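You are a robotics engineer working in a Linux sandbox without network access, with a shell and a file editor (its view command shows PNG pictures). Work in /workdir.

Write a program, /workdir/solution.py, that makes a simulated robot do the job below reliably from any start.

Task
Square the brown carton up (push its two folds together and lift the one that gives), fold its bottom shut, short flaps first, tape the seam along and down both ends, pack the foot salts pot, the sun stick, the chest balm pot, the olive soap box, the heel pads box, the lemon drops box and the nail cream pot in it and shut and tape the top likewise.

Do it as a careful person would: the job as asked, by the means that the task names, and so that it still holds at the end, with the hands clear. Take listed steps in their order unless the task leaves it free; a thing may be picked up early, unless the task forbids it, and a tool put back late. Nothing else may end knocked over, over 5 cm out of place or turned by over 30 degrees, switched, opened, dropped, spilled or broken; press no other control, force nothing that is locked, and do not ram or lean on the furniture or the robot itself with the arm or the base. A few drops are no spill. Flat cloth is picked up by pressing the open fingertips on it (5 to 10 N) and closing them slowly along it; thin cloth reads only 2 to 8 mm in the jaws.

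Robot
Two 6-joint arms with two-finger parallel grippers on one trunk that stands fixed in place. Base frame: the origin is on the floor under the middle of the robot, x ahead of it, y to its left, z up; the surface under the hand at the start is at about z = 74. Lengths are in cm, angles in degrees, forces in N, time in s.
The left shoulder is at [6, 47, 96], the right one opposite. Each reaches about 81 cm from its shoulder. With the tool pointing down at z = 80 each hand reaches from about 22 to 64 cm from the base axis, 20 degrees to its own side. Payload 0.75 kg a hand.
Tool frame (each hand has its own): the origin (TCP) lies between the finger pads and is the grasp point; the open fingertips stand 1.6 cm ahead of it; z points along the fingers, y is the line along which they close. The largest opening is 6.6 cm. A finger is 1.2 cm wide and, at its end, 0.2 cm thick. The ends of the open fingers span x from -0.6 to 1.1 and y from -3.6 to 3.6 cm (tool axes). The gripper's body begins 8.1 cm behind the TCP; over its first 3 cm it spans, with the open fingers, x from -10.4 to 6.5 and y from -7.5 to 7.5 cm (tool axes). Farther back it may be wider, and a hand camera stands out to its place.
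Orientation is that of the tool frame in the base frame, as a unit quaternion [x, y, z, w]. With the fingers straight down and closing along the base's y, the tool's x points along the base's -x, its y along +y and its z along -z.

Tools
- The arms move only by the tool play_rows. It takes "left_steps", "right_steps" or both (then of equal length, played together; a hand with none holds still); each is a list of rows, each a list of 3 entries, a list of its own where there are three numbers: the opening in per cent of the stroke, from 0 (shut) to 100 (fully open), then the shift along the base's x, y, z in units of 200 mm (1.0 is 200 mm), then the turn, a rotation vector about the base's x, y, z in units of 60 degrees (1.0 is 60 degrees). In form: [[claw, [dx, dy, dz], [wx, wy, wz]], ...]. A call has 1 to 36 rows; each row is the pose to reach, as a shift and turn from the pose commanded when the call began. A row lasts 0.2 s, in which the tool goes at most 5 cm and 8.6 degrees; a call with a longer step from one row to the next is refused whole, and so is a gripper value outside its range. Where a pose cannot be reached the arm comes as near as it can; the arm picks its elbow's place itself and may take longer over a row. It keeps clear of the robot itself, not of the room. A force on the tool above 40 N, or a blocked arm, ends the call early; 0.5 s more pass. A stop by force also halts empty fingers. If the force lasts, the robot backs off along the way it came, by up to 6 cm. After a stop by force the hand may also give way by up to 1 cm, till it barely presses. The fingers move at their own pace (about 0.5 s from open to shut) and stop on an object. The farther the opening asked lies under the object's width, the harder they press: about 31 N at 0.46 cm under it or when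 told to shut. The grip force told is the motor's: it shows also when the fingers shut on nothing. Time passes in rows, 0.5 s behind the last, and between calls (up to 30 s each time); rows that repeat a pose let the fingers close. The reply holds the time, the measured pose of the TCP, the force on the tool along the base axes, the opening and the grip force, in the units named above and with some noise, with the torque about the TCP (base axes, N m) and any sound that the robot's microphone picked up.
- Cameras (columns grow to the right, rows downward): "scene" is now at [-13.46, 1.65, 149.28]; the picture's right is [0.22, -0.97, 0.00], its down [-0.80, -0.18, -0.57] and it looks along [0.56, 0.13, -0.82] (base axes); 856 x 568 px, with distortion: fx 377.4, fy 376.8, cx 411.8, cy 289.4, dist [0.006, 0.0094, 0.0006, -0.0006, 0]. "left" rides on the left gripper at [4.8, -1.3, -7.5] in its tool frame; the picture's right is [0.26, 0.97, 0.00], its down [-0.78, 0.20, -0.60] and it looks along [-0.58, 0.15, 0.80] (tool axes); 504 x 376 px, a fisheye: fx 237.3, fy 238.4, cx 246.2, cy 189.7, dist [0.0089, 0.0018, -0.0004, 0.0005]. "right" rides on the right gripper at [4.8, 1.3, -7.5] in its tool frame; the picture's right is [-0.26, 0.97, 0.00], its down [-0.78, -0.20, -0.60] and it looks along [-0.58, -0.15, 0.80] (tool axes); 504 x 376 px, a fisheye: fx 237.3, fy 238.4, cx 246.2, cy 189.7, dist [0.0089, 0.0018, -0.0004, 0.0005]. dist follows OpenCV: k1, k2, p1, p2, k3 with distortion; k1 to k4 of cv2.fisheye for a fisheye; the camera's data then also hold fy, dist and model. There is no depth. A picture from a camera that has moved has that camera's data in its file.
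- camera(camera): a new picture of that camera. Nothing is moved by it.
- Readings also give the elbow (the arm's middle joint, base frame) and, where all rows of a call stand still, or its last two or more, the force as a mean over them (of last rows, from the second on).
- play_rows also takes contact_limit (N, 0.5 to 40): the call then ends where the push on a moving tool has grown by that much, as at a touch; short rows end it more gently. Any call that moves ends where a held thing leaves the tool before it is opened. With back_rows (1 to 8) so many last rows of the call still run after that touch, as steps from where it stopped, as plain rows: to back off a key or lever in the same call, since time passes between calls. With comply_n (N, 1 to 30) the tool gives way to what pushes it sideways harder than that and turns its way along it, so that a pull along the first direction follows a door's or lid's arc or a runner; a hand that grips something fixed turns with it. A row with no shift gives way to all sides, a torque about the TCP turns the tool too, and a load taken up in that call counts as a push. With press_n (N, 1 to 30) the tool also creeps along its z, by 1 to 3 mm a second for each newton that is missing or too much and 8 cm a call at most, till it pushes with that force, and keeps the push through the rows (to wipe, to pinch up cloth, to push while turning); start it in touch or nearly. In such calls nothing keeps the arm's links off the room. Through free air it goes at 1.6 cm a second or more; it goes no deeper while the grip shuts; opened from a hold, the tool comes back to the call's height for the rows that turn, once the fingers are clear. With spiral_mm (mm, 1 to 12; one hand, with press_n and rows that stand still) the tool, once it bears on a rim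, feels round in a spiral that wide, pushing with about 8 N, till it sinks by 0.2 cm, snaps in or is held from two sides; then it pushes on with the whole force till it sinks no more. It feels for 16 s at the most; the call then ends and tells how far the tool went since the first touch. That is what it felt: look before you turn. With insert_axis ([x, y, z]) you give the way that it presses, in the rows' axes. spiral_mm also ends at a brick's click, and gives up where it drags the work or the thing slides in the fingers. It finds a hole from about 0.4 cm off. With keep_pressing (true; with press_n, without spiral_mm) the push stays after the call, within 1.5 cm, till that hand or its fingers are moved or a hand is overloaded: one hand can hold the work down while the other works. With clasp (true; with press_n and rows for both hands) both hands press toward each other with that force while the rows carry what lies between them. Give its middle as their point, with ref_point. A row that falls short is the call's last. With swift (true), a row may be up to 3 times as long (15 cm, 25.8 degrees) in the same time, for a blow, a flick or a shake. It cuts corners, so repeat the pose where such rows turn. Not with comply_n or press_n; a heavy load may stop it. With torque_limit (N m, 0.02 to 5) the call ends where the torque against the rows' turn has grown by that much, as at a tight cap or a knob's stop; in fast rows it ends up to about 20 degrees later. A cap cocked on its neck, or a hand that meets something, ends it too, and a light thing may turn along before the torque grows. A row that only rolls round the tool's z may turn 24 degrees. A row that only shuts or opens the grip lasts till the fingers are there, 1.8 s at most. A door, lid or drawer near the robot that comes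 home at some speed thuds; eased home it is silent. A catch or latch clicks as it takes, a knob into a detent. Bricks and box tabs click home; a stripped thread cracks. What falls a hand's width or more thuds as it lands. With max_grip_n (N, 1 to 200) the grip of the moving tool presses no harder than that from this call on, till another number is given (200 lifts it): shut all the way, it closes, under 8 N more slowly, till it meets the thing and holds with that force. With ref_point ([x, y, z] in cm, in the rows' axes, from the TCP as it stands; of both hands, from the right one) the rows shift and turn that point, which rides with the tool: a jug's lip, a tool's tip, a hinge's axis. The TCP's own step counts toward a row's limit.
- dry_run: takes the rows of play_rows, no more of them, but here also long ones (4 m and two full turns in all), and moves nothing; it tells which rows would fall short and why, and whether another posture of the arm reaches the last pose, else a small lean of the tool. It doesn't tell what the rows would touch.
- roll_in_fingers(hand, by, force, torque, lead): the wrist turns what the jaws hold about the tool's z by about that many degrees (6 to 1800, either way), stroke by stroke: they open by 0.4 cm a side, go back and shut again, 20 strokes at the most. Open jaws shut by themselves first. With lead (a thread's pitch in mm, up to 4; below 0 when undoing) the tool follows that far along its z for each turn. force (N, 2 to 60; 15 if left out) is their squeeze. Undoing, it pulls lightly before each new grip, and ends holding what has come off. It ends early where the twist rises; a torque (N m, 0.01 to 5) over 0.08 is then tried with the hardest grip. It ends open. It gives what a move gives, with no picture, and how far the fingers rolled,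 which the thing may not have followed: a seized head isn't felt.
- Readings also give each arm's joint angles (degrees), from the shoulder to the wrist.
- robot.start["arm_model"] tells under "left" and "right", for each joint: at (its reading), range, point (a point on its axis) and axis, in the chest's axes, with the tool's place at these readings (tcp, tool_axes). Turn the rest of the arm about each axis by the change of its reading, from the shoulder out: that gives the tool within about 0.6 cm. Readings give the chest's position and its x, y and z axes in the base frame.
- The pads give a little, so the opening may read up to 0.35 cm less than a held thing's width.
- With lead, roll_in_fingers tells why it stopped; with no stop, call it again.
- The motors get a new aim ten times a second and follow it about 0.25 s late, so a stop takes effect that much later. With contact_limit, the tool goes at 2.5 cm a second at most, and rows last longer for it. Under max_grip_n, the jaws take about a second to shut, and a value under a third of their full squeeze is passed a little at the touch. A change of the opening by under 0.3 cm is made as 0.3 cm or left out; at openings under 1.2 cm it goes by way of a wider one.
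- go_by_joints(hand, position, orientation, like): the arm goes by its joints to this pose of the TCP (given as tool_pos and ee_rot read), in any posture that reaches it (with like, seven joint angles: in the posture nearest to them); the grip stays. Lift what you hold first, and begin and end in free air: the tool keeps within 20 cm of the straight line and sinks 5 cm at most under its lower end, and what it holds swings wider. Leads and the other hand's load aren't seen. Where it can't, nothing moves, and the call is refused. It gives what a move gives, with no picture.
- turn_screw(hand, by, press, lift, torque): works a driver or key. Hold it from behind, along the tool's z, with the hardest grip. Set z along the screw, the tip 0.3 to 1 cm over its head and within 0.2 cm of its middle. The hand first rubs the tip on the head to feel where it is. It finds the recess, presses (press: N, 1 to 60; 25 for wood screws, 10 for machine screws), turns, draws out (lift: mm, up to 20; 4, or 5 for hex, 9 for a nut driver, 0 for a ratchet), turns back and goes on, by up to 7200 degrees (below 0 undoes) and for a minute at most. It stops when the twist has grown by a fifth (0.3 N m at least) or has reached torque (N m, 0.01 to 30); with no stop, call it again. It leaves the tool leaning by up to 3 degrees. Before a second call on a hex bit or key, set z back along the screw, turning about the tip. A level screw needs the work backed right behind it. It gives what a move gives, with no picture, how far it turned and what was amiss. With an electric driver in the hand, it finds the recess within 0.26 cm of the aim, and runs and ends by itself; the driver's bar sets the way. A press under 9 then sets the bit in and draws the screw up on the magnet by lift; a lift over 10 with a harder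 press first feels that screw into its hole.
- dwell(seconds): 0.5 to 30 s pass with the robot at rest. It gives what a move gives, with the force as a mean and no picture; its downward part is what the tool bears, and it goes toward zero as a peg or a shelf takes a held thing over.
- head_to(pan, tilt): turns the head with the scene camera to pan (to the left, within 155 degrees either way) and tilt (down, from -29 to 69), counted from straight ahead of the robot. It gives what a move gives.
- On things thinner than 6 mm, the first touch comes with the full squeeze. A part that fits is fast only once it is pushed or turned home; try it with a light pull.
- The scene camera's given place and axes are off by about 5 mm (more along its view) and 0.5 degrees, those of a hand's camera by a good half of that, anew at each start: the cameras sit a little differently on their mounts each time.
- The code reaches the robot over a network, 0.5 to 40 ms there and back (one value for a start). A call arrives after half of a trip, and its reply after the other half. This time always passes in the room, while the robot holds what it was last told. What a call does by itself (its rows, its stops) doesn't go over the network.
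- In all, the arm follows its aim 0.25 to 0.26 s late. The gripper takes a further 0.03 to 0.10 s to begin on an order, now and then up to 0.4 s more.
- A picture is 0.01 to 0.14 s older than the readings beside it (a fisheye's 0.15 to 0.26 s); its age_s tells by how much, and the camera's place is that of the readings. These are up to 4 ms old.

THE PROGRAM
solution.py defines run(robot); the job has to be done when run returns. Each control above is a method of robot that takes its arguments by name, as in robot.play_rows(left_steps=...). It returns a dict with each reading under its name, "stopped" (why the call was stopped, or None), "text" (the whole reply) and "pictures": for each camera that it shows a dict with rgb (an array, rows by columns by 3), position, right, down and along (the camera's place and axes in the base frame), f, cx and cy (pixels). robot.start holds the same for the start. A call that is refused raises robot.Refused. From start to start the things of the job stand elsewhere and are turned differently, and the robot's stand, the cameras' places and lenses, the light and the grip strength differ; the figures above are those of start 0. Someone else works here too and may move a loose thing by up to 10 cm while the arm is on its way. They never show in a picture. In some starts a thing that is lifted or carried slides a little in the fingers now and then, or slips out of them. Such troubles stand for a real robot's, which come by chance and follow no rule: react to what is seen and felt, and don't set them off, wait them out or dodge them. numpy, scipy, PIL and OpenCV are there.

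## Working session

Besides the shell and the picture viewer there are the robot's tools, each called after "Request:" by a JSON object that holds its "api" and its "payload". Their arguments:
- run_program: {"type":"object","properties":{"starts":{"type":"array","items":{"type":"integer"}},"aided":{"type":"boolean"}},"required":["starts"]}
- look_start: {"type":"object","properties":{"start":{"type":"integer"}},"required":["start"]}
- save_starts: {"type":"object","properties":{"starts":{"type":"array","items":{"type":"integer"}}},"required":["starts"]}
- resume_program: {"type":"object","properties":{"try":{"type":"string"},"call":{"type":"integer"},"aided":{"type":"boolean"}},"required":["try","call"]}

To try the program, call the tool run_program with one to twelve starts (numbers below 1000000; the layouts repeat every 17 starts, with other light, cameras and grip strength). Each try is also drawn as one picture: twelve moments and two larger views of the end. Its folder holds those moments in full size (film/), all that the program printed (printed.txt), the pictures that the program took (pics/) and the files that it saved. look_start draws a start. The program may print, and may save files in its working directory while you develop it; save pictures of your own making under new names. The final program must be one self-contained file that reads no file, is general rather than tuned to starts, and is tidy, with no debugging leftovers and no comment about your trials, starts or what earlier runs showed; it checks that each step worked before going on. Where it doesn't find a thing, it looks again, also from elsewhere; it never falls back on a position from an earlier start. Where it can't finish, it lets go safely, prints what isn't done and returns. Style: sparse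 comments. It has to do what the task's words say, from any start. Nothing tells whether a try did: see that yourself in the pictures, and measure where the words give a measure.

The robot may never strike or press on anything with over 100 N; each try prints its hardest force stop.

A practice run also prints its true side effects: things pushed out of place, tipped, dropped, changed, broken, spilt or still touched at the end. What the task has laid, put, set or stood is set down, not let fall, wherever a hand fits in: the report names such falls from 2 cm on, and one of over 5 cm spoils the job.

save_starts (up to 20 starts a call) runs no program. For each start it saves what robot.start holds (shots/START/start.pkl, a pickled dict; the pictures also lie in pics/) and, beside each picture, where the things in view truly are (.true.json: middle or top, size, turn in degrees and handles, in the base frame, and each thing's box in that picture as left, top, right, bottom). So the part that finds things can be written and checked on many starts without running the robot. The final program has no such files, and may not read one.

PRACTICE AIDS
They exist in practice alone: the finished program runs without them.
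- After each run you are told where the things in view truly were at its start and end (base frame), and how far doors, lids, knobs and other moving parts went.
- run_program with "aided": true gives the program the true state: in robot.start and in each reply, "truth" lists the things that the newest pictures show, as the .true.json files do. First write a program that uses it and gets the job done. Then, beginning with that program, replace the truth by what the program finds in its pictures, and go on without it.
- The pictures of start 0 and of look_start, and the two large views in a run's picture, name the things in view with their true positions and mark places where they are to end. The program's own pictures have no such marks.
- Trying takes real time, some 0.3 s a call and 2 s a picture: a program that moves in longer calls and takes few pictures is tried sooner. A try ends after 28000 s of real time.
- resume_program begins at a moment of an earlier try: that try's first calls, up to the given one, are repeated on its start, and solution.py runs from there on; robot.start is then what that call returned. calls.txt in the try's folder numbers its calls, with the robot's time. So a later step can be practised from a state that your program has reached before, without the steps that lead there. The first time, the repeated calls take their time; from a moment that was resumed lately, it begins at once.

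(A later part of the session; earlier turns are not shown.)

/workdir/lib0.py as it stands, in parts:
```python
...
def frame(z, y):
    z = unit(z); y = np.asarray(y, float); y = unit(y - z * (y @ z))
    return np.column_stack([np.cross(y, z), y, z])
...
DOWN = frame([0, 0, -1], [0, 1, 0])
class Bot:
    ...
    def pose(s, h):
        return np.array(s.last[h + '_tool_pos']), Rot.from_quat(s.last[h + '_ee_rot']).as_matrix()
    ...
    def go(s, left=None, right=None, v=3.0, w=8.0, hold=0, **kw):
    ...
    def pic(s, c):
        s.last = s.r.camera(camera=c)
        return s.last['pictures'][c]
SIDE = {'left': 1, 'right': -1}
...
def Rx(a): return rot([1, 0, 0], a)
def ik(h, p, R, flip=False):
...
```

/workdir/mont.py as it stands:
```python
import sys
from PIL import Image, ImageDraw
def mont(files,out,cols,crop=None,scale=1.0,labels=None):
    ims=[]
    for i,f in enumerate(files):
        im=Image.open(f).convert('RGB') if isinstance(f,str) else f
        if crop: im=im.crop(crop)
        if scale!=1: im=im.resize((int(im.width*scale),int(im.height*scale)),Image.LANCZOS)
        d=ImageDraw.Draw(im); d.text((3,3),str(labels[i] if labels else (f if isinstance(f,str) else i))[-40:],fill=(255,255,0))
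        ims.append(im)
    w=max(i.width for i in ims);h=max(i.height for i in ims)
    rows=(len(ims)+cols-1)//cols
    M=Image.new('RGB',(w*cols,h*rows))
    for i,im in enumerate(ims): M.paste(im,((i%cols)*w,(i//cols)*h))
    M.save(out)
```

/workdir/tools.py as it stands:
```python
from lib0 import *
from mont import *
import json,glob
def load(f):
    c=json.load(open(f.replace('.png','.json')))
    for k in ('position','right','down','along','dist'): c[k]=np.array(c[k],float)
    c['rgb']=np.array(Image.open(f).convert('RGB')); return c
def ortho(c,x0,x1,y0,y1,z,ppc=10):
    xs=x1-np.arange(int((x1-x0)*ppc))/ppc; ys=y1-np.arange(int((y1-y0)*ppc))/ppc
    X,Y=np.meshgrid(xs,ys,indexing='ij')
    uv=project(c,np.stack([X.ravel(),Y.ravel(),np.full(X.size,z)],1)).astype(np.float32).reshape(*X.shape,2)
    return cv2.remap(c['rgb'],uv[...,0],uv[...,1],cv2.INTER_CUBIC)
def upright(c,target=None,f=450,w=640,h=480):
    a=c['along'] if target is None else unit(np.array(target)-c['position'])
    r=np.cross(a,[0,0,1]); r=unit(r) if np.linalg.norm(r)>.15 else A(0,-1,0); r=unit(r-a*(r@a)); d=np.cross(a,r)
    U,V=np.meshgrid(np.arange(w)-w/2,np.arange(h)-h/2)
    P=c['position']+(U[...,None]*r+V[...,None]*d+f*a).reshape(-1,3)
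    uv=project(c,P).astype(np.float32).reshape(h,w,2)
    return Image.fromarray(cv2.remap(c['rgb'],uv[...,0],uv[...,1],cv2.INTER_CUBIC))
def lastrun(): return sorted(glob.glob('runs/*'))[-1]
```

View /workdir/v/a.png

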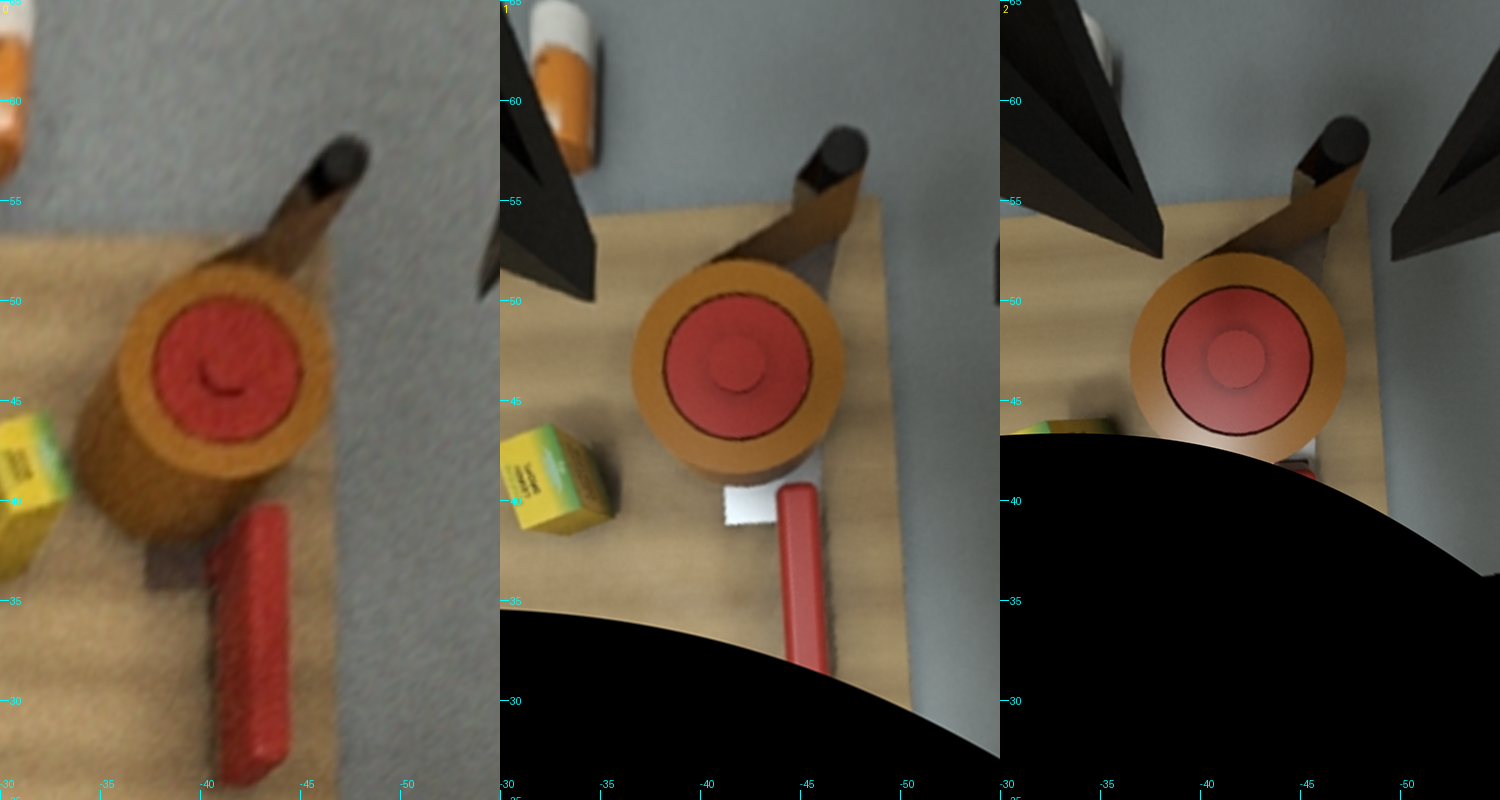

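View /workdir/runs/003_start0/film.png

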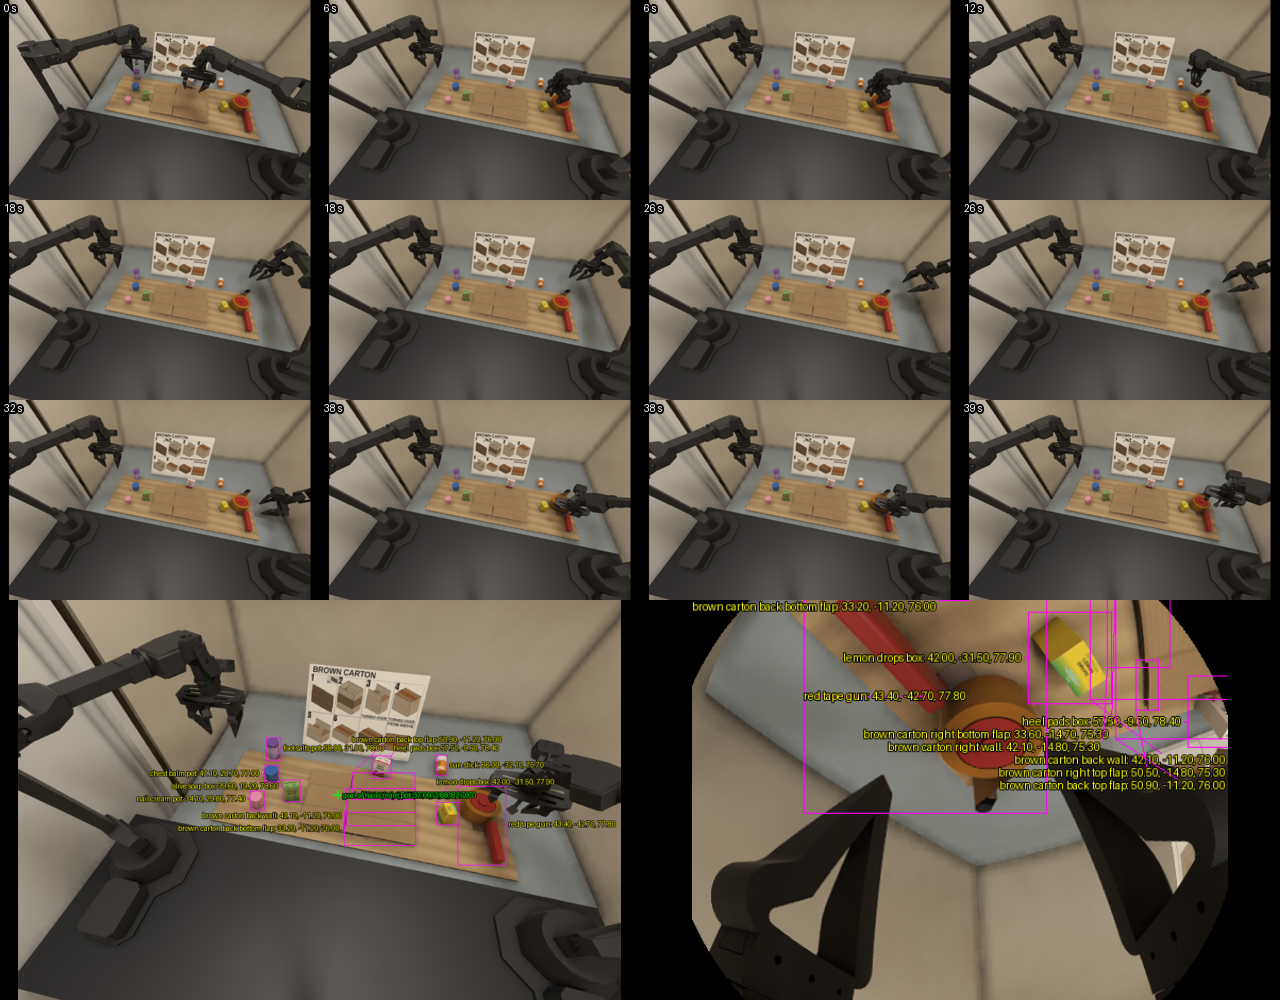

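```bash
cd /workdir; cat >> lib0.py <<'E'
def truth(b):
    return {t['name'].replace('brown carton ', ''): t for t in b.last.get('truth', [])}
def say(b, tag='', hs=('left', 'right')):
    L = b.last; s = f"[{tag}] t{L['time_s']}"
    for h in hs:
        s += f" {h[0]}:{L[h+'_tool_pos']} d{b.pose(h)[0]-b.cmd[h][0]} F{L[h+'_ft_force']} o{L[h+'_opening']}"
    T = truth(b)
    s += ' | ' + ' '.join(f"{''.join(w[0] for w in n.split())}={t['now']:.0f}" for n, t in sorted(T.items()) if 'now' in t)
    if 'brown carton' in T: t = T['brown carton']; s += f" C{t['centre']} y{t['yaw']} t{t['tilt']}"
    for k in L:
        if 'sound' in k or 'hear' in k: s += f' {k}:{L[k]}'
    print(s)
E
cat > e1.py <<'E'
def run(robot):
    b=Bot(robot)
    robot.head_to(pan=0,tilt=48)
    b.go(left=[([35,35,105],DOWN,100)],right=[([25,-8,112],DOWN,100)])
    b.go(right=[([22,-5,118],frame([0,1,0],[0.65,0,-0.76]),100)],hold=2); b.pic('scene')
    b.go(right=[([22,-5,118],frame([0,1,0],[0.76,0,0.65]),100)],hold=2); b.pic('scene')
    b.go(right=[([30,-20,105],DOWN,100)])
    RL=frame([0,0,-1],[1,0,0]); RR=frame([0,0,-1],[-1,0,0])
    print(ik('left',[42,16.5,77],RL),ik('right',[42,-24,77],RR))
    b.go(left=[([42,16.2,90],RL,60)],right=[([42,-24.5,90],RR,60)]); b.pic('scene'); say(b)
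    b.go(left=[([42,16.2,78],RL,60)],right=[([42,-24.5,78],RR,60)],v=2); say(b)
    for z in (77.3,76.8,76.4,76.0):
        b.go(left=[([42,16.2,z],RL,60)],right=[([42,-24.5,z],RR,60)]); say(b,z)
    b.pic('scene')
    for k in range(1,7):
        b.go(left=[([42,16.2-min(k*.5,1),76.3],RL,60)],right=[([42,-24.5+k*.7,76.3],RR,60)],v=.4); say(b,k)
    b.pic('scene'); say(b)
E
cat lib0.py e1.py > solution.py
```

```text
(no output)
```

Request:
{"api": "run_program", "payload": {"starts": [0], "aided": true}}

```text
start 0: the program crashed; ended at 17 s after 9 calls; force stops 0; side effects: none; picture: runs/004_start0/film.png
truly, at the start (base frame, cm): brown carton middle [42.1, 3.8, 75.1], turned -90.0 degrees; foot salts pot middle [58.0, 31.0, 78.6], turned 7.0 degrees; brown carton inside top [37.6, 3.8, 82.7], turned -90.0 degrees; sun stick middle [66.0, -32.1, 75.7], turned -95.0 degrees; chest balm pot middle [47.1, 28.7, 77.0], turned 162.0 degrees; olive soap box middle [39.6, 19.2, 78.6], turned -70.0 degrees; heel pads box middle [57.5, -9.6, 78.4], turned -106.0 degrees; lemon drops box middle [42.0, -31.5, 77.9], turned 17.0 degrees; nail cream pot middle [34.1, 29.8, 77.4], turned 127.0 degrees; brown carton back bottom flap middle [33.2, -11.2, 76.0], turned to 0.0 degrees (shut 90.0, open 0.0); brown carton back wall middle [42.1, -11.2, 76.0], turned to 178.0 degrees (shut 90.0, open 0.0); packing board middle [42.1, -3.7, 74.4], turned -90.0 degrees; brown carton front bottom flap middle [33.2, 3.8, 75.1], turned to 0.0 degrees (shut 90.0, open 0.0); brown carton left bottom flap middle [33.6, 7.3, 75.7], turned to 0.0 degrees (shut 90.0, open 0.0); brown carton back top flap middle [50.9, -11.2, 76.0], turned to 0.0 degrees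 (shut 90.0, open 0.0); brown carton left wall middle [42.1, 7.3, 75.7], turned to 2.0 degrees (shut 90.0, open 0.0)
truly, at the end (base frame, cm): brown carton middle [42.1, 3.8, 75.1], turned -90.0 degrees; foot salts pot middle [58.0, 31.0, 78.6], turned 7.0 degrees; brown carton inside top [37.6, 3.8, 82.7], turned -90.0 degrees; sun stick middle [66.0, -32.1, 75.7], turned -95.0 degrees; chest balm pot middle [47.1, 28.7, 77.0], turned 162.0 degrees; olive soap box middle [39.6, 19.2, 78.6], turned -70.0 degrees; heel pads box middle [57.5, -9.6, 78.4], turned -106.0 degrees; lemon drops box middle [42.0, -31.5, 77.9], turned 17.0 degrees; nail cream pot middle [34.1, 29.8, 77.4], turned 127.0 degrees; brown carton left wall middle [42.1, 7.3, 75.7], turned to 2.0 degrees (shut 90.0, open 0.0); brown carton right wall middle [42.1, -14.8, 75.3], turned to 2.0 degrees (shut 90.0, open 0.0); brown carton left bottom flap middle [33.6, 7.3, 75.7], turned to 0.0 degrees (shut 90.0, open 0.0); brown carton left top flap middle [50.6, 7.3, 75.7], turned to 0.0 degrees (shut 90.0, open 0.0); brown carton back wall middle [42.1, -11.2, 76.0], turned to 178.0 degrees (shut 90.0, open 0.0); brown carton right bottom flap middle [33.6, -14.7, 75.3], turned to -0.0 degrees (shut 90.0, open 0.0); brown carton right top flap middle [50.5, -14.8, 75.3], turned to -0.0 degrees (shut 90.0, open 0.0)
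truly, parts that move: brown carton back bottom flap turns from 90 (shut) to 0 (open) degrees: 0 at the start, 0 to 0 on the way, 0 at the end; brown carton back wall turns from 90 (shut) to 0 (open) degrees: 178 at the start, 178 to 178 on the way, 178 at the end; brown carton front bottom flap turns from 90 (shut) to 0 (open) degrees: 0 at the start, 0 to 0 on the way, 0 at the end; brown carton left bottom flap turns from 90 (shut) to 0 (open) degrees: 0 at the start, 0 to 0 on the way, 0 at the end; brown carton back top flap turns from 90 (shut) to 0 (open) degrees: 0 at the start, 0 to 0 on the way, 0 at the end; brown carton left wall turns from 90 (shut) to 0 (open) degrees: 2 at the start, 2 to 2 on the way, 2 at the end; brown carton left top flap turns from 90 (shut) to 0 (open) degrees: 0 at the start, 0 to 0 on the way, 0 at the end; brown carton front top flap turns from 90 (shut) to 0 (open) degrees: 0 at the start, 0 to 0 on the way, 0 at the end
[ 40.27  39.18  88.89  -0.    51.93 -49.73] [ 32.57  32.85 101.51   0.    45.64 -57.43]
Traceback (most recent call last):
  File "solution.py", line 120, in run
    b.go(left=[([42,16.2,90],RL,60)],right=[([42,-24.5,90],RR,60)]); b.pic('scene'); say(b)
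                                                                                     ~~~^^^
  File "solution.py", line 102, in say
    L = b.last; s = f"[{tag}] t{L['time_s']}"
                                ~^^^^^^^^^^
KeyError: 'time_s'
```

```bash
cd /workdir; python3 - <<'E'
s=open('lib0.py').read()
s=s.replace("s.last = s.r.camera(camera=c)\n","s.last = {**s.last, **s.r.camera(camera=c)}\n")
open('lib0.py','w').write(s)
E
cat lib0.py e1.py > solution.py; python3 -c "
from tools import *
fs=sorted(glob.glob(lastrun()+'/pics/*scene.png'))[1:3]
mont([upright(load(f),[22,-13,118],f=900,w=700,h=500) for f in fs],'v/a.png',2)
"
```

```text
(no output)
```

View /workdir/v/a.png

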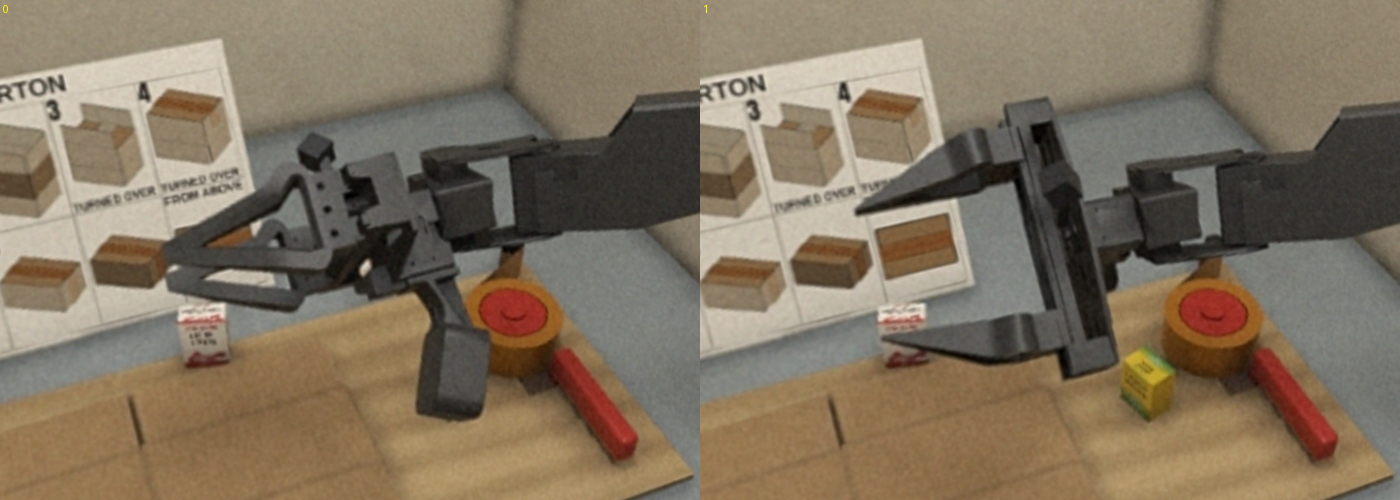

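Request:
{"api": "run_program", "payload": {"starts": [0], "aided": true}}

```text
start 0: the program ran to its end; ended at 27 s after 22 calls; force stops 0; side effects: pk board is still touched; pk carton back is still touched; pk carton left is still touched; picture: runs/005_start0/film.png
truly, at the start (base frame, cm): brown carton middle [42.1, 3.8, 75.1], turned -90.0 degrees; foot salts pot middle [58.0, 31.0, 78.6], turned 7.0 degrees; brown carton inside top [37.6, 3.8, 82.7], turned -90.0 degrees; sun stick middle [66.0, -32.1, 75.7], turned -95.0 degrees; chest balm pot middle [47.1, 28.7, 77.0], turned 162.0 degrees; olive soap box middle [39.6, 19.2, 78.6], turned -70.0 degrees; heel pads box middle [57.5, -9.6, 78.4], turned -106.0 degrees; lemon drops box middle [42.0, -31.5, 77.9], turned 17.0 degrees; nail cream pot middle [34.1, 29.8, 77.4], turned 127.0 degrees; brown carton back bottom flap middle [33.2, -11.2, 76.0], turned to 0.0 degrees (shut 90.0, open 0.0); brown carton back wall middle [42.1, -11.2, 76.0], turned to 178.0 degrees (shut 90.0, open 0.0); packing board middle [42.1, -3.7, 74.4], turned -90.0 degrees; brown carton front bottom flap middle [33.2, 3.8, 75.1], turned to 0.0 degrees (shut 90.0, open 0.0); brown carton left bottom flap middle [33.6, 7.3, 75.7], turned to 0.0 degrees (shut 90.0, open 0.0); brown carton back top flap middle [50.9, -11.2, 76.0], turned to 0.0 degrees (shut 90.0, open 0.0); brown carton left wall middle [42.1, 7.3, 75.7], turned to 2.0 degrees (shut 90.0, open 0.0)
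truly, at the end (base frame, cm): brown carton middle [42.5, 4.6, 75.1], turned -90.0 degrees; foot salts pot middle [58.0, 31.0, 78.6], turned 7.0 degrees; brown carton inside top [38.0, 4.6, 82.7], turned -90.0 degrees; sun stick middle [66.0, -32.1, 75.7], turned -95.0 degrees; chest balm pot middle [47.1, 28.7, 77.0], turned 162.0 degrees; olive soap box middle [38.7, 21.9, 77.4], turned -178.0 degrees; heel pads box middle [57.5, -9.6, 78.4], turned -106.0 degrees; lemon drops box middle [42.0, -31.5, 77.9], turned 17.0 degrees; nail cream pot middle [34.1, 29.8, 77.4], turned 127.0 degrees; brown carton left wall middle [42.5, 8.1, 75.7], turned to 2.0 degrees (shut 90.0, open 0.0); brown carton right wall middle [42.6, -13.9, 75.3], turned to 2.0 degrees (shut 90.0, open 0.0); brown carton left bottom flap middle [34.0, 8.1, 75.7], turned to 0.0 degrees (shut 90.0, open 0.0); brown carton right bottom flap middle [34.1, -13.9, 75.3], turned to -0.0 degrees (shut 90.0, open 0.0); brown carton back wall middle [42.6, -10.4, 76.0], turned to 178.0 degrees (shut 90.0, open 0.0); brown carton left top flap middle [51.0, 8.2, 75.7], turned to 0.0 degrees (shut 90.0, open 0.0); brown carton right top flap middle [51.1, -13.8, 75.3], turned to -0.0 degrees (shut 90.0, open 0.0)
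truly, parts that move: brown carton back bottom flap turns from 90 (shut) to 0 (open) degrees: 0 at the start, 0 to 0 on the way, 0 at the end; brown carton back wall turns from 90 (shut) to 0 (open) degrees: 178 at the start, 178 to 178 on the way, 178 at the end; brown carton front bottom flap turns from 90 (shut) to 0 (open) degrees: 0 at the start, 0 to 0 on the way, 0 at the end; brown carton left bottom flap turns from 90 (shut) to 0 (open) degrees: 0 at the start, 0 to 0 on the way, 0 at the end; brown carton back top flap turns from 90 (shut) to 0 (open) degrees: 0 at the start, 0 to 0 on the way, 0 at the end; brown carton left wall turns from 90 (shut) to 0 (open) degrees: 2 at the start, 2 to 2 on the way, 2 at the end; brown carton left top flap turns from 90 (shut) to 0 (open) degrees: 0 at the start, 0 to 0 on the way, 0 at the end; brown carton front top flap turns from 90 (shut) to 0 (open) degrees: 0 at the start, 0 to 0 on the way, 0 at the end
f=0 ftf=0 lbf=0 ltf=0 lw=2 C[42.1, 3.8, 75.1] y-90.0 t0
[77.3] t19.5 l:[41.9, 16.19, 77.89] d[-0.1  -0.01  0.59] F[1.8, -1.6, 3.4] o4.02 r:[41.93, -24.59, 78.01] d[-0.07 -0.09  0.71] F[1.8, 0.8, 3.1] o4.02 | bbf=0 bw=178 fbf=0 ftf=0 lbf=0 ltf=0 lw=2 C[42.1, 3.8, 75.1] y-90.0 t0
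[76.8] t20.2 l:[41.85, 16.23, 77.35] d[-0.15  0.03  0.55] F[0.5, -0.6, 3.1] o4.02 r:[41.84, -24.65, 77.44] d[-0.16 -0.15  0.64] F[-0.5, -0.2, 3.4] o4.02 | bbf=0 bw=178 fbf=0 ftf=0 lbf=0 ltf=0 lw=2 C[42.1, 3.8, 75.1] y-90.0 t0
[76.4] t20.9 l:[41.9, 16.19, 76.95] d[-0.1  -0.01  0.55] F[1.1, -1.7, 2.7] o4.02 r:[41.86, -24.61, 77.06] d[-0.14 -0.11  0.66] F[-0.6, -0.5, 2.4] o4.02 | bbf=0 bw=178 fbf=0 ftf=0 lbf=0 ltf=0 lw=2 C[42.1, 3.8, 75.1] y-90.0 t0
[76.0] t21.6 l:[41.87, 16.19, 76.56] d[-0.13 -0.01  0.56] F[1.2, -0.1, 6.2] o3.98 r:[41.85, -24.6, 76.67] d[-0.15 -0.1   0.67] F[0.4, 0.0, 3.9] o4.02 | bbf=0 bw=178 fbf=0 ftf=0 lbf=0 ltf=0 lw=2 C[42.1, 3.8, 75.1] y-90.0 t0
[1] t22.6 l:[41.88, 16.18, 76.56] d[-0.12  0.48  0.26] F[-7.0, 7.0, 5.9] o3.98 r:[41.71, -24.19, 76.73] d[-0.29 -0.39  0.43] F[-6.6, -5.2, 1.2] o4.02 | bbf=0 bw=178 fbf=0 ftf=0 lbf=0 ltf=0 lw=2 C[42.1, 3.8, 75.1] y-90.0 t0
[2] t23.5 l:[41.98, 15.97, 76.57] d[-0.02  0.77  0.27] F[-7.2, 7.8, 4.7] o3.98 r:[41.65, -23.43, 76.69] d[-0.35 -0.33  0.39] F[-5.9, -3.7, 2.7] o4.02 | bbf=0 btf=0 bw=178 fbf=0 lbf=0 ltf=0 lw=2 C[42.1, 3.8, 75.1] y-90.0 t0
[3] t24.4 l:[41.97, 15.87, 76.58] d[-0.03  0.67  0.28] F[-7.0, 6.6, 4.0] o4.02 r:[41.67, -22.86, 76.69] d[-0.33 -0.46  0.39] F[-7.3, -4.7, 1.8] o4.02 | bbf=0 bw=178 fbf=0 ftf=0 lbf=0 ltf=0 lw=2 C[42.2, 4.2, 75.1] y-90.0 t0
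[4] t25.3 l:[41.95, 15.86, 76.58] d[-0.05  0.66  0.28] F[-6.5, 7.2, 3.8] o4.02 r:[41.8, -22.79, 76.67] d[-0.2  -1.09  0.37] F[-8.2, -9.2, 5.2] o4.02 | bbf=0 bw=178 fbf=0 ftf=0 lbf=0 ltf=0 lw=2 C[42.2, 4.3, 75.1] y-90.0 t0
[5] t26.2 l:[42.02, 16.03, 76.55] d[0.02 0.83 0.25] F[-6.5, 7.2, 5.7] o4.02 r:[42.13, -22.65, 76.64] d[ 0.13 -1.65  0.34] F[-8.4, -12.6, 5.9] o4.02 | bbf=0 bw=178 fbf=0 ftf=0 lbf=0 ltf=0 lw=2 C[42.3, 4.4, 75.1] y-90.0 t0
[6] t27.1 l:[42.17, 16.2, 76.57] d[0.17 1.   0.27] F[-5.3, 9.1, 7.6] o4.02 r:[42.4, -22.5, 76.65] d[ 0.4  -2.2   0.35] F[-9.0, -14.3, 5.3] o4.02 | bbf=0 bw=178 fbf=0 ftf=0 lbf=0 ltf=0 lw=2 C[42.5, 4.6, 75.1] y-90.0 t0
[] t27.1 l:[42.17, 16.2, 76.57] d[0.17 1.   0.27] F[-5.3, 9.1, 7.6] o4.02 r:[42.4, -22.5, 76.65] d[ 0.4  -2.2   0.35] F[-9.0, -14.3, 5.3] o4.02 | bbf=0 bw=178 fbf=0 ftf=0 lbf=0 ltf=0 lw=2 C[42.5, 4.6, 75.1] y-90.0 t0
```

```bash
cd /workdir; cat > e1.py <<'E'
def run(robot):
    b=Bot(robot)
    robot.head_to(pan=0,tilt=48)
    b.pic('scene'); T=truth(b); cx,cy,_=T['brown carton']['centre'] if 'brown carton' in T else (40.8,1.4,0)
    yl=cy+11; yr=cy-26
    RL=Rx(-25)@DOWN; RR=Rx(35)@DOWN
    def tcp(tip,R): return np.array(tip)-1.6*R[:,2]
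    b.go(left=[(tcp([cx,yl+1,88],RL),RL,0)],right=[(tcp([cx,yr-1.5,88],RR),RR,0)]); b.pic('scene'); say(b)
    b.go(left=[(tcp([cx,yl+1,74.3],RL),RL,0)],right=[(tcp([cx,yr-1.5,74.3],RR),RR,0)],v=1.5); say(b)
    b.go(left=[(tcp([cx,yl-.3,74.5],RL),RL,0)],right=[(tcp([cx,yr+1.5,74.5],RR),RR,0)],v=.5); say(b); b.pic('scene')
    for a in (5,10,20,30,45,60,75,90,100,110):
        r=13.8; t=math.radians(a)
        b.go(right=[(tcp([cx,yr+15-r*math.cos(t)+.5,74.8+r*math.sin(t)],RR),RR,0)],left=[(tcp([cx,yl-.3,74.5],Rx(-25-max(0,a-75))@DOWN),Rx(-25-max(0,a-75))@DOWN,0)],v=.7); say(b,a)
        if a in(30,60,90,110): b.pic('scene')
    for a in (100,90,80,60,40):
        r=13.8; t=math.radians(a)
        b.go(right=[(tcp([cx,yr+15-r*math.cos(t)+.5,74.8+r*math.sin(t)],RR),RR,0)],v=.7); say(b,a)
    b.go(right=[([cx,-30,100],RR,0)],left=[([cx,25,100],RL,0)]); b.pic('scene'); say(b)
    b.last=robot.dwell(seconds=20); say(b)
E
python3 - <<'E'
s=open('/workdir/lib0.py').read()
s=s.replace("""s += f" {h[0]}:{L[h+'_tool_pos']} d{b.pose(h)[0]-b.cmd[h][0]} F{L[h+'_ft_force']} o{L[h+'_opening']}\"""","""s += f" {h[0]}:d{fm(b.pose(h)[0]-b.cmd[h][0])} F{fm(L[h+'_ft_force'],0)} o{L[h+'_opening']:.1f}\"""")
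s=s.replace("def say(","def fm(v, n=1): return '(' + ','.join(f'{x:.{n}f}' for x in v) + ')'\ndef say(")
open('/workdir/lib0.py','w').write(s)
E
cat lib0.py e1.py > solution.py
```

```text
(no output)
```

Request:
{"api": "run_program", "payload": {"starts": [3], "aided": true}}

```text
start 3: the program ran to its end; ended at 60 s after 29 calls; force stops 1, the hardest at 44 N; side effects: none; picture: runs/006_start3/film.png
truly, at the start (base frame, cm): foot salts pot middle [63.8, 16.5, 77.7], turned -75.0 degrees; brown carton inside top [36.1, 1.3, 82.7], turned -88.0 degrees; sun stick middle [45.9, -31.3, 78.8], turned -70.0 degrees; chest balm pot middle [45.6, 22.1, 77.0], turned -33.0 degrees; olive soap box middle [37.2, 29.0, 78.6], turned -160.0 degrees; heel pads box middle [58.2, -21.8, 78.4], turned 118.0 degrees; lemon drops box middle [31.8, -27.7, 77.9], turned 34.0 degrees; nail cream pot middle [31.4, 22.3, 77.4], turned 12.0 degrees; brown carton back bottom flap middle [32.2, -13.8, 76.0], turned to 0.0 degrees (shut 90.0, open 0.0); brown carton back wall middle [41.1, -13.5, 76.0], turned to 178.0 degrees (shut 90.0, open 0.0); packing board middle [40.8, -6.1, 74.4], turned -88.0 degrees; brown carton front bottom flap middle [31.7, 1.2, 75.1], turned to 0.0 degrees (shut 90.0, open 0.0); brown carton back top flap middle [50.0, -13.3, 76.0], turned to 0.0 degrees (shut 90.0, open 0.0); brown carton left bottom flap middle [32.0, 4.7, 75.7], turned to 0.0 degrees (shut 90.0, open 0.0); brown carton left wall middle [40.5, 4.9, 75.7], turned to 2.0 degrees (shut 90.0, open 0.0); brown carton front top flap middle [49.5, 1.7, 75.1], turned to 0.0 degrees (shut 90.0, open 0.0)
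truly, at the end (base frame, cm): brown carton middle [46.6, 3.5, 75.1], turned -78.0 degrees; foot salts pot middle [63.8, 16.5, 77.7], turned -75.0 degrees; brown carton inside top [42.2, 2.6, 82.7], turned -78.0 degrees; sun stick middle [45.9, -31.3, 78.8], turned -70.0 degrees; chest balm pot middle [48.4, 24.7, 77.0], turned -36.0 degrees; olive soap box middle [37.2, 29.1, 78.6], turned -160.0 degrees; heel pads box middle [62.0, -21.5, 75.4], turned 90.0 degrees; lemon drops box middle [31.9, -27.6, 77.9], turned 34.0 degrees; nail cream pot middle [31.5, 22.3, 77.4], turned 12.0 degrees; brown carton right bottom flap middle [42.0, -16.1, 76.9], turned to 0.5 degrees (shut 90.0, open 0.0); brown carton back bottom flap middle [40.9, -12.5, 79.1], turned to 0.0 degrees (shut 90.0, open 0.0); red tape gun middle [43.5, -44.9, 77.8], turned 2.0 degrees; brown carton back wall middle [49.6, -10.7, 79.1], turned to 165.9 degrees (shut 90.0, open 0.0); brown carton left wall middle [45.8, 7.2, 77.3], turned to 14.1 degrees (shut 90.0, open 0.0); brown carton left top flap middle [54.1, 9.0, 77.3], turned to 0.0 degrees (shut 90.0, open 0.0); brown carton left bottom flap middle [37.5, 5.5, 77.3], turned to -0.8 degrees (shut 90.0, open 0.0)
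truly, parts that move: brown carton back bottom flap turns from 90 (shut) to 0 (open) degrees: 0 at the start, 0 to 0 on the way, 0 at the end; brown carton back wall turns from 90 (shut) to 0 (open) degrees: 178 at the start, 155.6 to 178 on the way, 165.9 at the end; brown carton front bottom flap turns from 90 (shut) to 0 (open) degrees: 0 at the start, 0 to 1.2 on the way, 1.2 at the end; brown carton back top flap turns from 90 (shut) to 0 (open) degrees: 0 at the start, -0.3 to 0 on the way, -0.3 at the end; brown carton left bottom flap turns from 90 (shut) to 0 (open) degrees: 0 at the start, -0.8 to 0 on the way, -0.8 at the end; brown carton left wall turns from 90 (shut) to 0 (open) degrees: 2 at the start, 2 to 24.4 on the way, 14.1 at the end; brown carton front top flap turns from 90 (shut) to 0 (open) degrees: 0 at the start, 0 to 0.6 on the way, 0.6 at the end; brown carton left top flap turns from 90 (shut) to 0 (open) degrees: 0 at the start, 0 to 0 on the way, 0 at the end
.1,-1.6,-0.8) F(0,-7,-6) o0.0 | bbf=0 btf=0 bw=178 fbf=0 ftf=0 lbf=0 ltf=0 lw=2
[30] t12.7 l:d(0.5,1.3,0.4) F(-2,8,7) o0.0 r:d(0.2,-2.1,-0.8) F(-1,-8,-6) o0.0 | bbf=0 btf=0 bw=178 fbf=0 ftf=0 lbf=0 ltf=0 lw=2
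[45] t14.4 l:d(0.9,1.9,0.3) F(-4,11,10) o0.0 r:d(1.2,-3.2,-0.8) F(-0,-15,-4) o0.0 | bbf=0 btf=0 bw=178 fbf=0 ftf=0 lbf=0 ltf=0 lw=2
[60] t16.2 l:d(1.5,2.5,0.4) F(-4,15,12) o0.0 r:d(2.6,-4.9,-1.0) F(-1,-21,0) o0.0 | bbf=0 btf=0 bw=178 fbf=0 ftf=0 lbf=0 ltf=0 lw=2
STOP stopped in row 4 (right hand): the arm was blocked (hand on something outside); the commanded pose is now the measured one
[75] t17.5 l:d(0.0,0.0,0.0) F(-1,2,2) o0.0 r:d(0.0,0.0,0.0) F(4,2,1) o0.0 | bbf=0 btf=0 bw=178 fbf=0 ftf=0 lbf=0 ltf=0 lw=2
STOP stopped in row 10 (right hand): the arm was blocked; the commanded pose is now the measured one
[90] t19.9 l:d(0.0,0.0,0.0) F(-1,1,0) o0.0 r:d(0.0,0.0,0.0) F(3,2,0) o0.0 | bbf=0 btf=0 bw=178 fbf=-0 ftf=-0 lbf=0 ltf=0 lw=2
STOP stopped in row 11 (right hand): the arm was blocked; the commanded pose is now the measured one
[100] t22.5 l:d(0.0,0.0,0.0) F(-2,1,5) o0.0 r:d(0.0,0.0,0.0) F(0,-1,-1) o0.0 | bbf=0 btf=0 bw=178 fbf=-0 ftf=-0 lbf=0 ltf=0 lw=2
STOP stopped in row 6 (left hand): the force on the tool passed its limit at 44 N (the readings are from after the stop); the commanded pose is now the measured one
[110] t24.1 l:d(0.0,0.0,0.0) F(-3,2,4) o0.0 r:d(0.0,0.0,0.0) F(1,-0,0) o0.0 | bbf=0 btf=0 bw=178 fbf=-0 ftf=-0 lbf=0 ltf=0 lw=2
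STOP stopped in row 15 (right hand): the arm was blocked; the commanded pose is now the measured one
[100] t27.7 l:d(1.7,2.2,-0.1) F(-2,0,2) o0.0 r:d(0.0,0.0,0.0) F(4,0,-1) o0.0 | bbf=0 btf=-0 bw=156 ftf=1 lbf=-1 ltf=0 lw=24 rbf=0
[90] t32.4 l:d(1.7,2.2,-0.1) F(-0,-0,0) o0.0 r:d(-0.1,-0.1,0.3) F(-7,-5,-0) o0.0 | bbf=0 bw=166 ftf=1 lbf=-1 ltf=0 lw=14 rbf=0
[80] t33.7 l:d(1.7,2.2,-0.1) F(0,0,1) o0.0 r:d(-0.3,0.4,-0.6) F(9,6,-2) o0.0 | bbf=0 bw=166 ftf=1 lbf=-1 ltf=0 lw=14 rbf=0
[60] t35.6 l:d(1.7,2.2,-0.1) F(-1,0,0) o0.0 r:d(-0.3,0.3,-0.5) F(9,5,-3) o0.0 | bbf=0 bw=166 ftf=1 lbf=-1 ltf=0 lw=14 rbf=0
[40] t37.6 l:d(1.7,2.2,-0.1) F(1,-1,-1) o0.0 r:d(-0.2,0.3,0.5) F(4,2,1) o0.0 | bbf=0 bw=166 fbf=1 ftf=1 lbf=-1 ltf=0 lw=14 rbf=0
[] t39.9 l:d(2.1,2.1,-0.9) F(1,-1,-5) o0.0 r:d(-0.3,0.2,-0.4) F(2,-0,-6) o0.0 | bbf=0 bw=166 lbf=-1 ltf=0 lw=14 rbf=0 C[46.6, 3.5, 75.1] y-78.0 t0
[] t60.5 l:d(2.2,2.1,-0.4) F(2,-1,-1) o0.0 r:d(-0.1,0.2,0.1) F(2,0,-2) o0.0 | bbf=0 bw=166 lbf=-1 ltf=0 lw=14 rbf=0 C[46.6, 3.5, 75.1] y-78.0 t0
```

```bash
cd /workdir; head -7 runs/006_start3/printed.txt | cut -c1-150; python3 -c "
from tools import *
fs=sorted(glob.glob(lastrun()+'/pics/*scene.png'))[2:8]
mont([upright(load(f),[41,-6,80],f=800,w=640,h=400) for f in fs][:4],'v/a.png',2)
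"
```

```text
[] t3.5 l:d(-0.3,0.2,0.7) F(1,-2,3) o0.0 r:d(0.0,-0.0,0.8) F(-0,1,3) o0.0 | bbf=0 btf=0 bw=178 ftf=0 lbf=0 ltf=0 lw=2
[] t6.0 l:d(-0.2,0.1,0.6) F(-1,1,5) o0.0 r:d(-0.3,0.0,0.8) F(-5,-3,11) o0.0 | bbf=0 btf=0 bw=178 fbf=0 ftf=0 lbf=0 ltf=0 lw=2
[] t8.0 l:d(-0.1,0.8,0.4) F(-5,6,7) o0.0 r:d(0.3,-1.2,0.7) F(-4,-5,6) o0.0 | bbf=0 btf=0 bw=178 fbf=0 ftf=0 lbf=0 ltf=0 lw=2
[5] t9.1 l:d(0.1,1.0,0.4) F(-4,8,7) o0.0 r:d(-0.1,-1.1,-0.7) F(2,-4,-8) o0.0 | bbf=0 btf=0 bw=178 fbf=0 ftf=0 lbf=0 ltf=0 lw=2
[10] t10.1 l:d(0.1,1.0,0.4) F(-3,7,8) o0.0 r:d(0.1,-1.2,-0.6) F(5,-4,-7) o0.0 | bbf=0 btf=0 bw=178 fbf=0 ftf=0 lbf=0 ltf=0 lw=2
[20] t11.4 l:d(0.2,1.0,0.4) F(-3,8,7) o0.0 r:d(-0.1,-1.6,-0.8) F(0,-7,-6) o0.0 | bbf=0 btf=0 bw=178 fbf=0 ftf=0 lbf=0 ltf=0 lw=2
[30] t12.7 l:d(0.5,1.3,0.4) F(-2,8,7) o0.0 r:d(0.2,-2.1,-0.8) F(-1,-8,-6) o0.0 | bbf=0 btf=0 bw=178 fbf=0 ftf=0 lbf=0 ltf=0 lw=2
```

View /workdir/v/a.png

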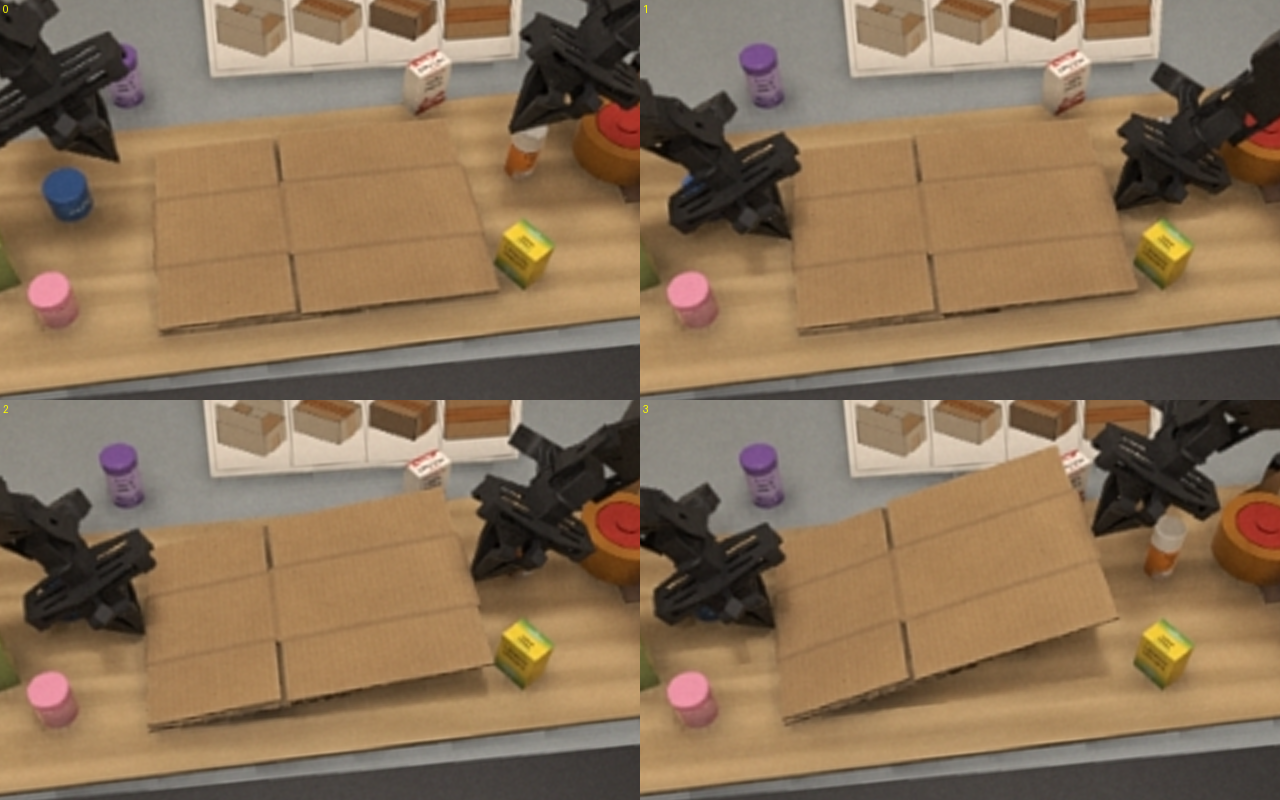

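```bash
cd /workdir; cat > e1.py <<'E'
def tcp(tip,R): return np.array(tip)-1.6*R[:,2]
def run(robot):
    b=Bot(robot)
    robot.head_to(pan=0,tilt=48)
    b.go(left=[([38,25,95],DOWN,0)],right=[([38,-30,95],DOWN,0)])
    for al,ar in ((22,22),(32,12),(12,12),(12,32),(32,32),(45,45)):
        b.pic('scene'); T=truth(b); cx,cy,_=T['packing board']['centre']
        w=T['back wall']; yr=w['pivot'][1]; yl=yr+37; cx=w['pivot'][0]
        RL=Rx(-al)@DOWN; RR=Rx(ar)@DOWN
        b.go(left=[(tcp([cx,yl+1.5,82],RL),RL,0)],right=[(tcp([cx,yr-1.5,82],RR),RR,0)])
        b.go(left=[(tcp([cx,yl+1.5,74.2],RL),RL,0)],right=[(tcp([cx,yr-1.5,74.2],RR),RR,0)],v=1.5)
        out=f'{al} {ar}: '
        for d in (0.5,1.5,2.5,3.2,4):
            b.go(left=[(tcp([cx-.35*d,yl-d,74.4],RL),RL,0)],right=[(tcp([cx-.45*d,yr+d,74.4],RR),RR,0)],v=.4)
            a=180-truth(b)['back wall']['now']
            out+=f" {b.last['left_ft_force'][1]:.0f}/{b.last['right_ft_force'][1]:.0f}:{a:.1f}"
            if a>8 or b.last['stopped']: break
        print(out); b.pic('scene')
        if a>8: break
        b.go(left=[(tcp([cx,yl+1.5,75],RL),RL,0),(tcp([cx,yl+1.5,82],RL),RL,0)],right=[(tcp([cx,yr-1.5,75],RR),RR,0),(tcp([cx,yr-1.5,82],RR),RR,0)],v=1)
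    say(b)
E
cat lib0.py e1.py > solution.py
```

```text
(no output)
```

Request:
{"api": "run_program", "payload": {"starts": [3], "aided": true}}

```text
start 3: the program crashed; ended at 16 s after 13 calls; force stops 0; side effects: pk carton is still touched; picture: runs/007_start3/film.png
truly, at the start (base frame, cm): foot salts pot middle [63.8, 16.5, 77.7], turned -75.0 degrees; brown carton inside top [36.1, 1.3, 82.7], turned -88.0 degrees; sun stick middle [45.9, -31.3, 78.8], turned -70.0 degrees; chest balm pot middle [45.6, 22.1, 77.0], turned -33.0 degrees; olive soap box middle [37.2, 29.0, 78.6], turned -160.0 degrees; heel pads box middle [58.2, -21.8, 78.4], turned 118.0 degrees; lemon drops box middle [31.8, -27.7, 77.9], turned 34.0 degrees; nail cream pot middle [31.4, 22.3, 77.4], turned 12.0 degrees; brown carton back bottom flap middle [32.2, -13.8, 76.0], turned to 0.0 degrees (shut 90.0, open 0.0); brown carton back wall middle [41.1, -13.5, 76.0], turned to 178.0 degrees (shut 90.0, open 0.0); packing board middle [40.8, -6.1, 74.4], turned -88.0 degrees; brown carton front bottom flap middle [31.7, 1.2, 75.1], turned to 0.0 degrees (shut 90.0, open 0.0); brown carton back top flap middle [50.0, -13.3, 76.0], turned to 0.0 degrees (shut 90.0, open 0.0); brown carton left bottom flap middle [32.0, 4.7, 75.7], turned to 0.0 degrees (shut 90.0, open 0.0); brown carton left wall middle [40.5, 4.9, 75.7], turned to 2.0 degrees (shut 90.0, open 0.0); brown carton front top flap middle [49.5, 1.7, 75.1], turned to 0.0 degrees (shut 90.0, open 0.0)
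truly, at the end (base frame, cm): foot salts pot middle [63.8, 16.5, 77.7], turned -75.0 degrees; brown carton inside top [35.3, 2.2, 86.6], turned -88.0 degrees; sun stick middle [45.9, -31.3, 78.8], turned -70.0 degrees; chest balm pot middle [45.7, 22.1, 77.0], turned -33.0 degrees; olive soap box middle [37.2, 29.0, 78.6], turned -160.0 degrees; heel pads box middle [58.2, -21.8, 78.4], turned 118.0 degrees; lemon drops box middle [31.8, -27.7, 77.9], turned 34.0 degrees; nail cream pot middle [31.4, 22.3, 77.4], turned 12.0 degrees; brown carton left wall middle [39.6, 7.1, 80.3], turned to 2.0 degrees (shut 90.0, open 0.0); brown carton left top flap middle [48.1, 7.3, 80.3], turned to 0.0 degrees (shut 90.0, open 0.0); brown carton left bottom flap middle [31.1, 6.8, 80.3], turned to 0.0 degrees (shut 90.0, open 0.0); brown carton right wall middle [40.3, -14.6, 76.1], turned to 2.0 degrees (shut 90.0, open 0.0); brown carton front top flap middle [48.6, 4.0, 79.1], turned to 0.1 degrees (shut 90.0, open 0.0); brown carton front bottom flap middle [30.9, 3.4, 79.1], turned to 0.0 degrees (shut 90.0, open 0.0); brown carton right bottom flap middle [31.9, -14.8, 76.1], turned to 0.0 degrees (shut 90.0, open 0.0); brown carton back wall middle [40.2, -11.2, 77.4], turned to 178.0 degrees (shut 90.0, open 0.0)
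truly, parts that move: brown carton back bottom flap turns from 90 (shut) to 0 (open) degrees: 0 at the start, 0 to 0 on the way, 0 at the end; brown carton back wall turns from 90 (shut) to 0 (open) degrees: 178 at the start, 178 to 178 on the way, 178 at the end; brown carton front bottom flap turns from 90 (shut) to 0 (open) degrees: 0 at the start, 0 to 0 on the way, 0 at the end; brown carton back top flap turns from 90 (shut) to 0 (open) degrees: 0 at the start, 0 to 0 on the way, 0 at the end; brown carton left bottom flap turns from 90 (shut) to 0 (open) degrees: 0 at the start, 0 to 0 on the way, 0 at the end; brown carton left wall turns from 90 (shut) to 0 (open) degrees: 2 at the start, 2 to 2 on the way, 2 at the end; brown carton front top flap turns from 90 (shut) to 0 (open) degrees: 0 at the start, 0 to 0.1 on the way, 0.1 at the end; brown carton left top flap turns from 90 (shut) to 0 (open) degrees: 0 at the start, 0 to 0 on the way, 0 at the end
22 22:  7/-6:2.0 13/-10:2.0 18/-16:2.0 22/-22:2.0 28/-28:2.0
Traceback (most recent call last):
  File "solution.py", line 118, in run
    b.pic('scene'); T=truth(b); cx,cy,_=T['packing board']['centre']
                                        ~^^^^^^^^^^^^^^^^^
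KeyError: 'packing board'
```

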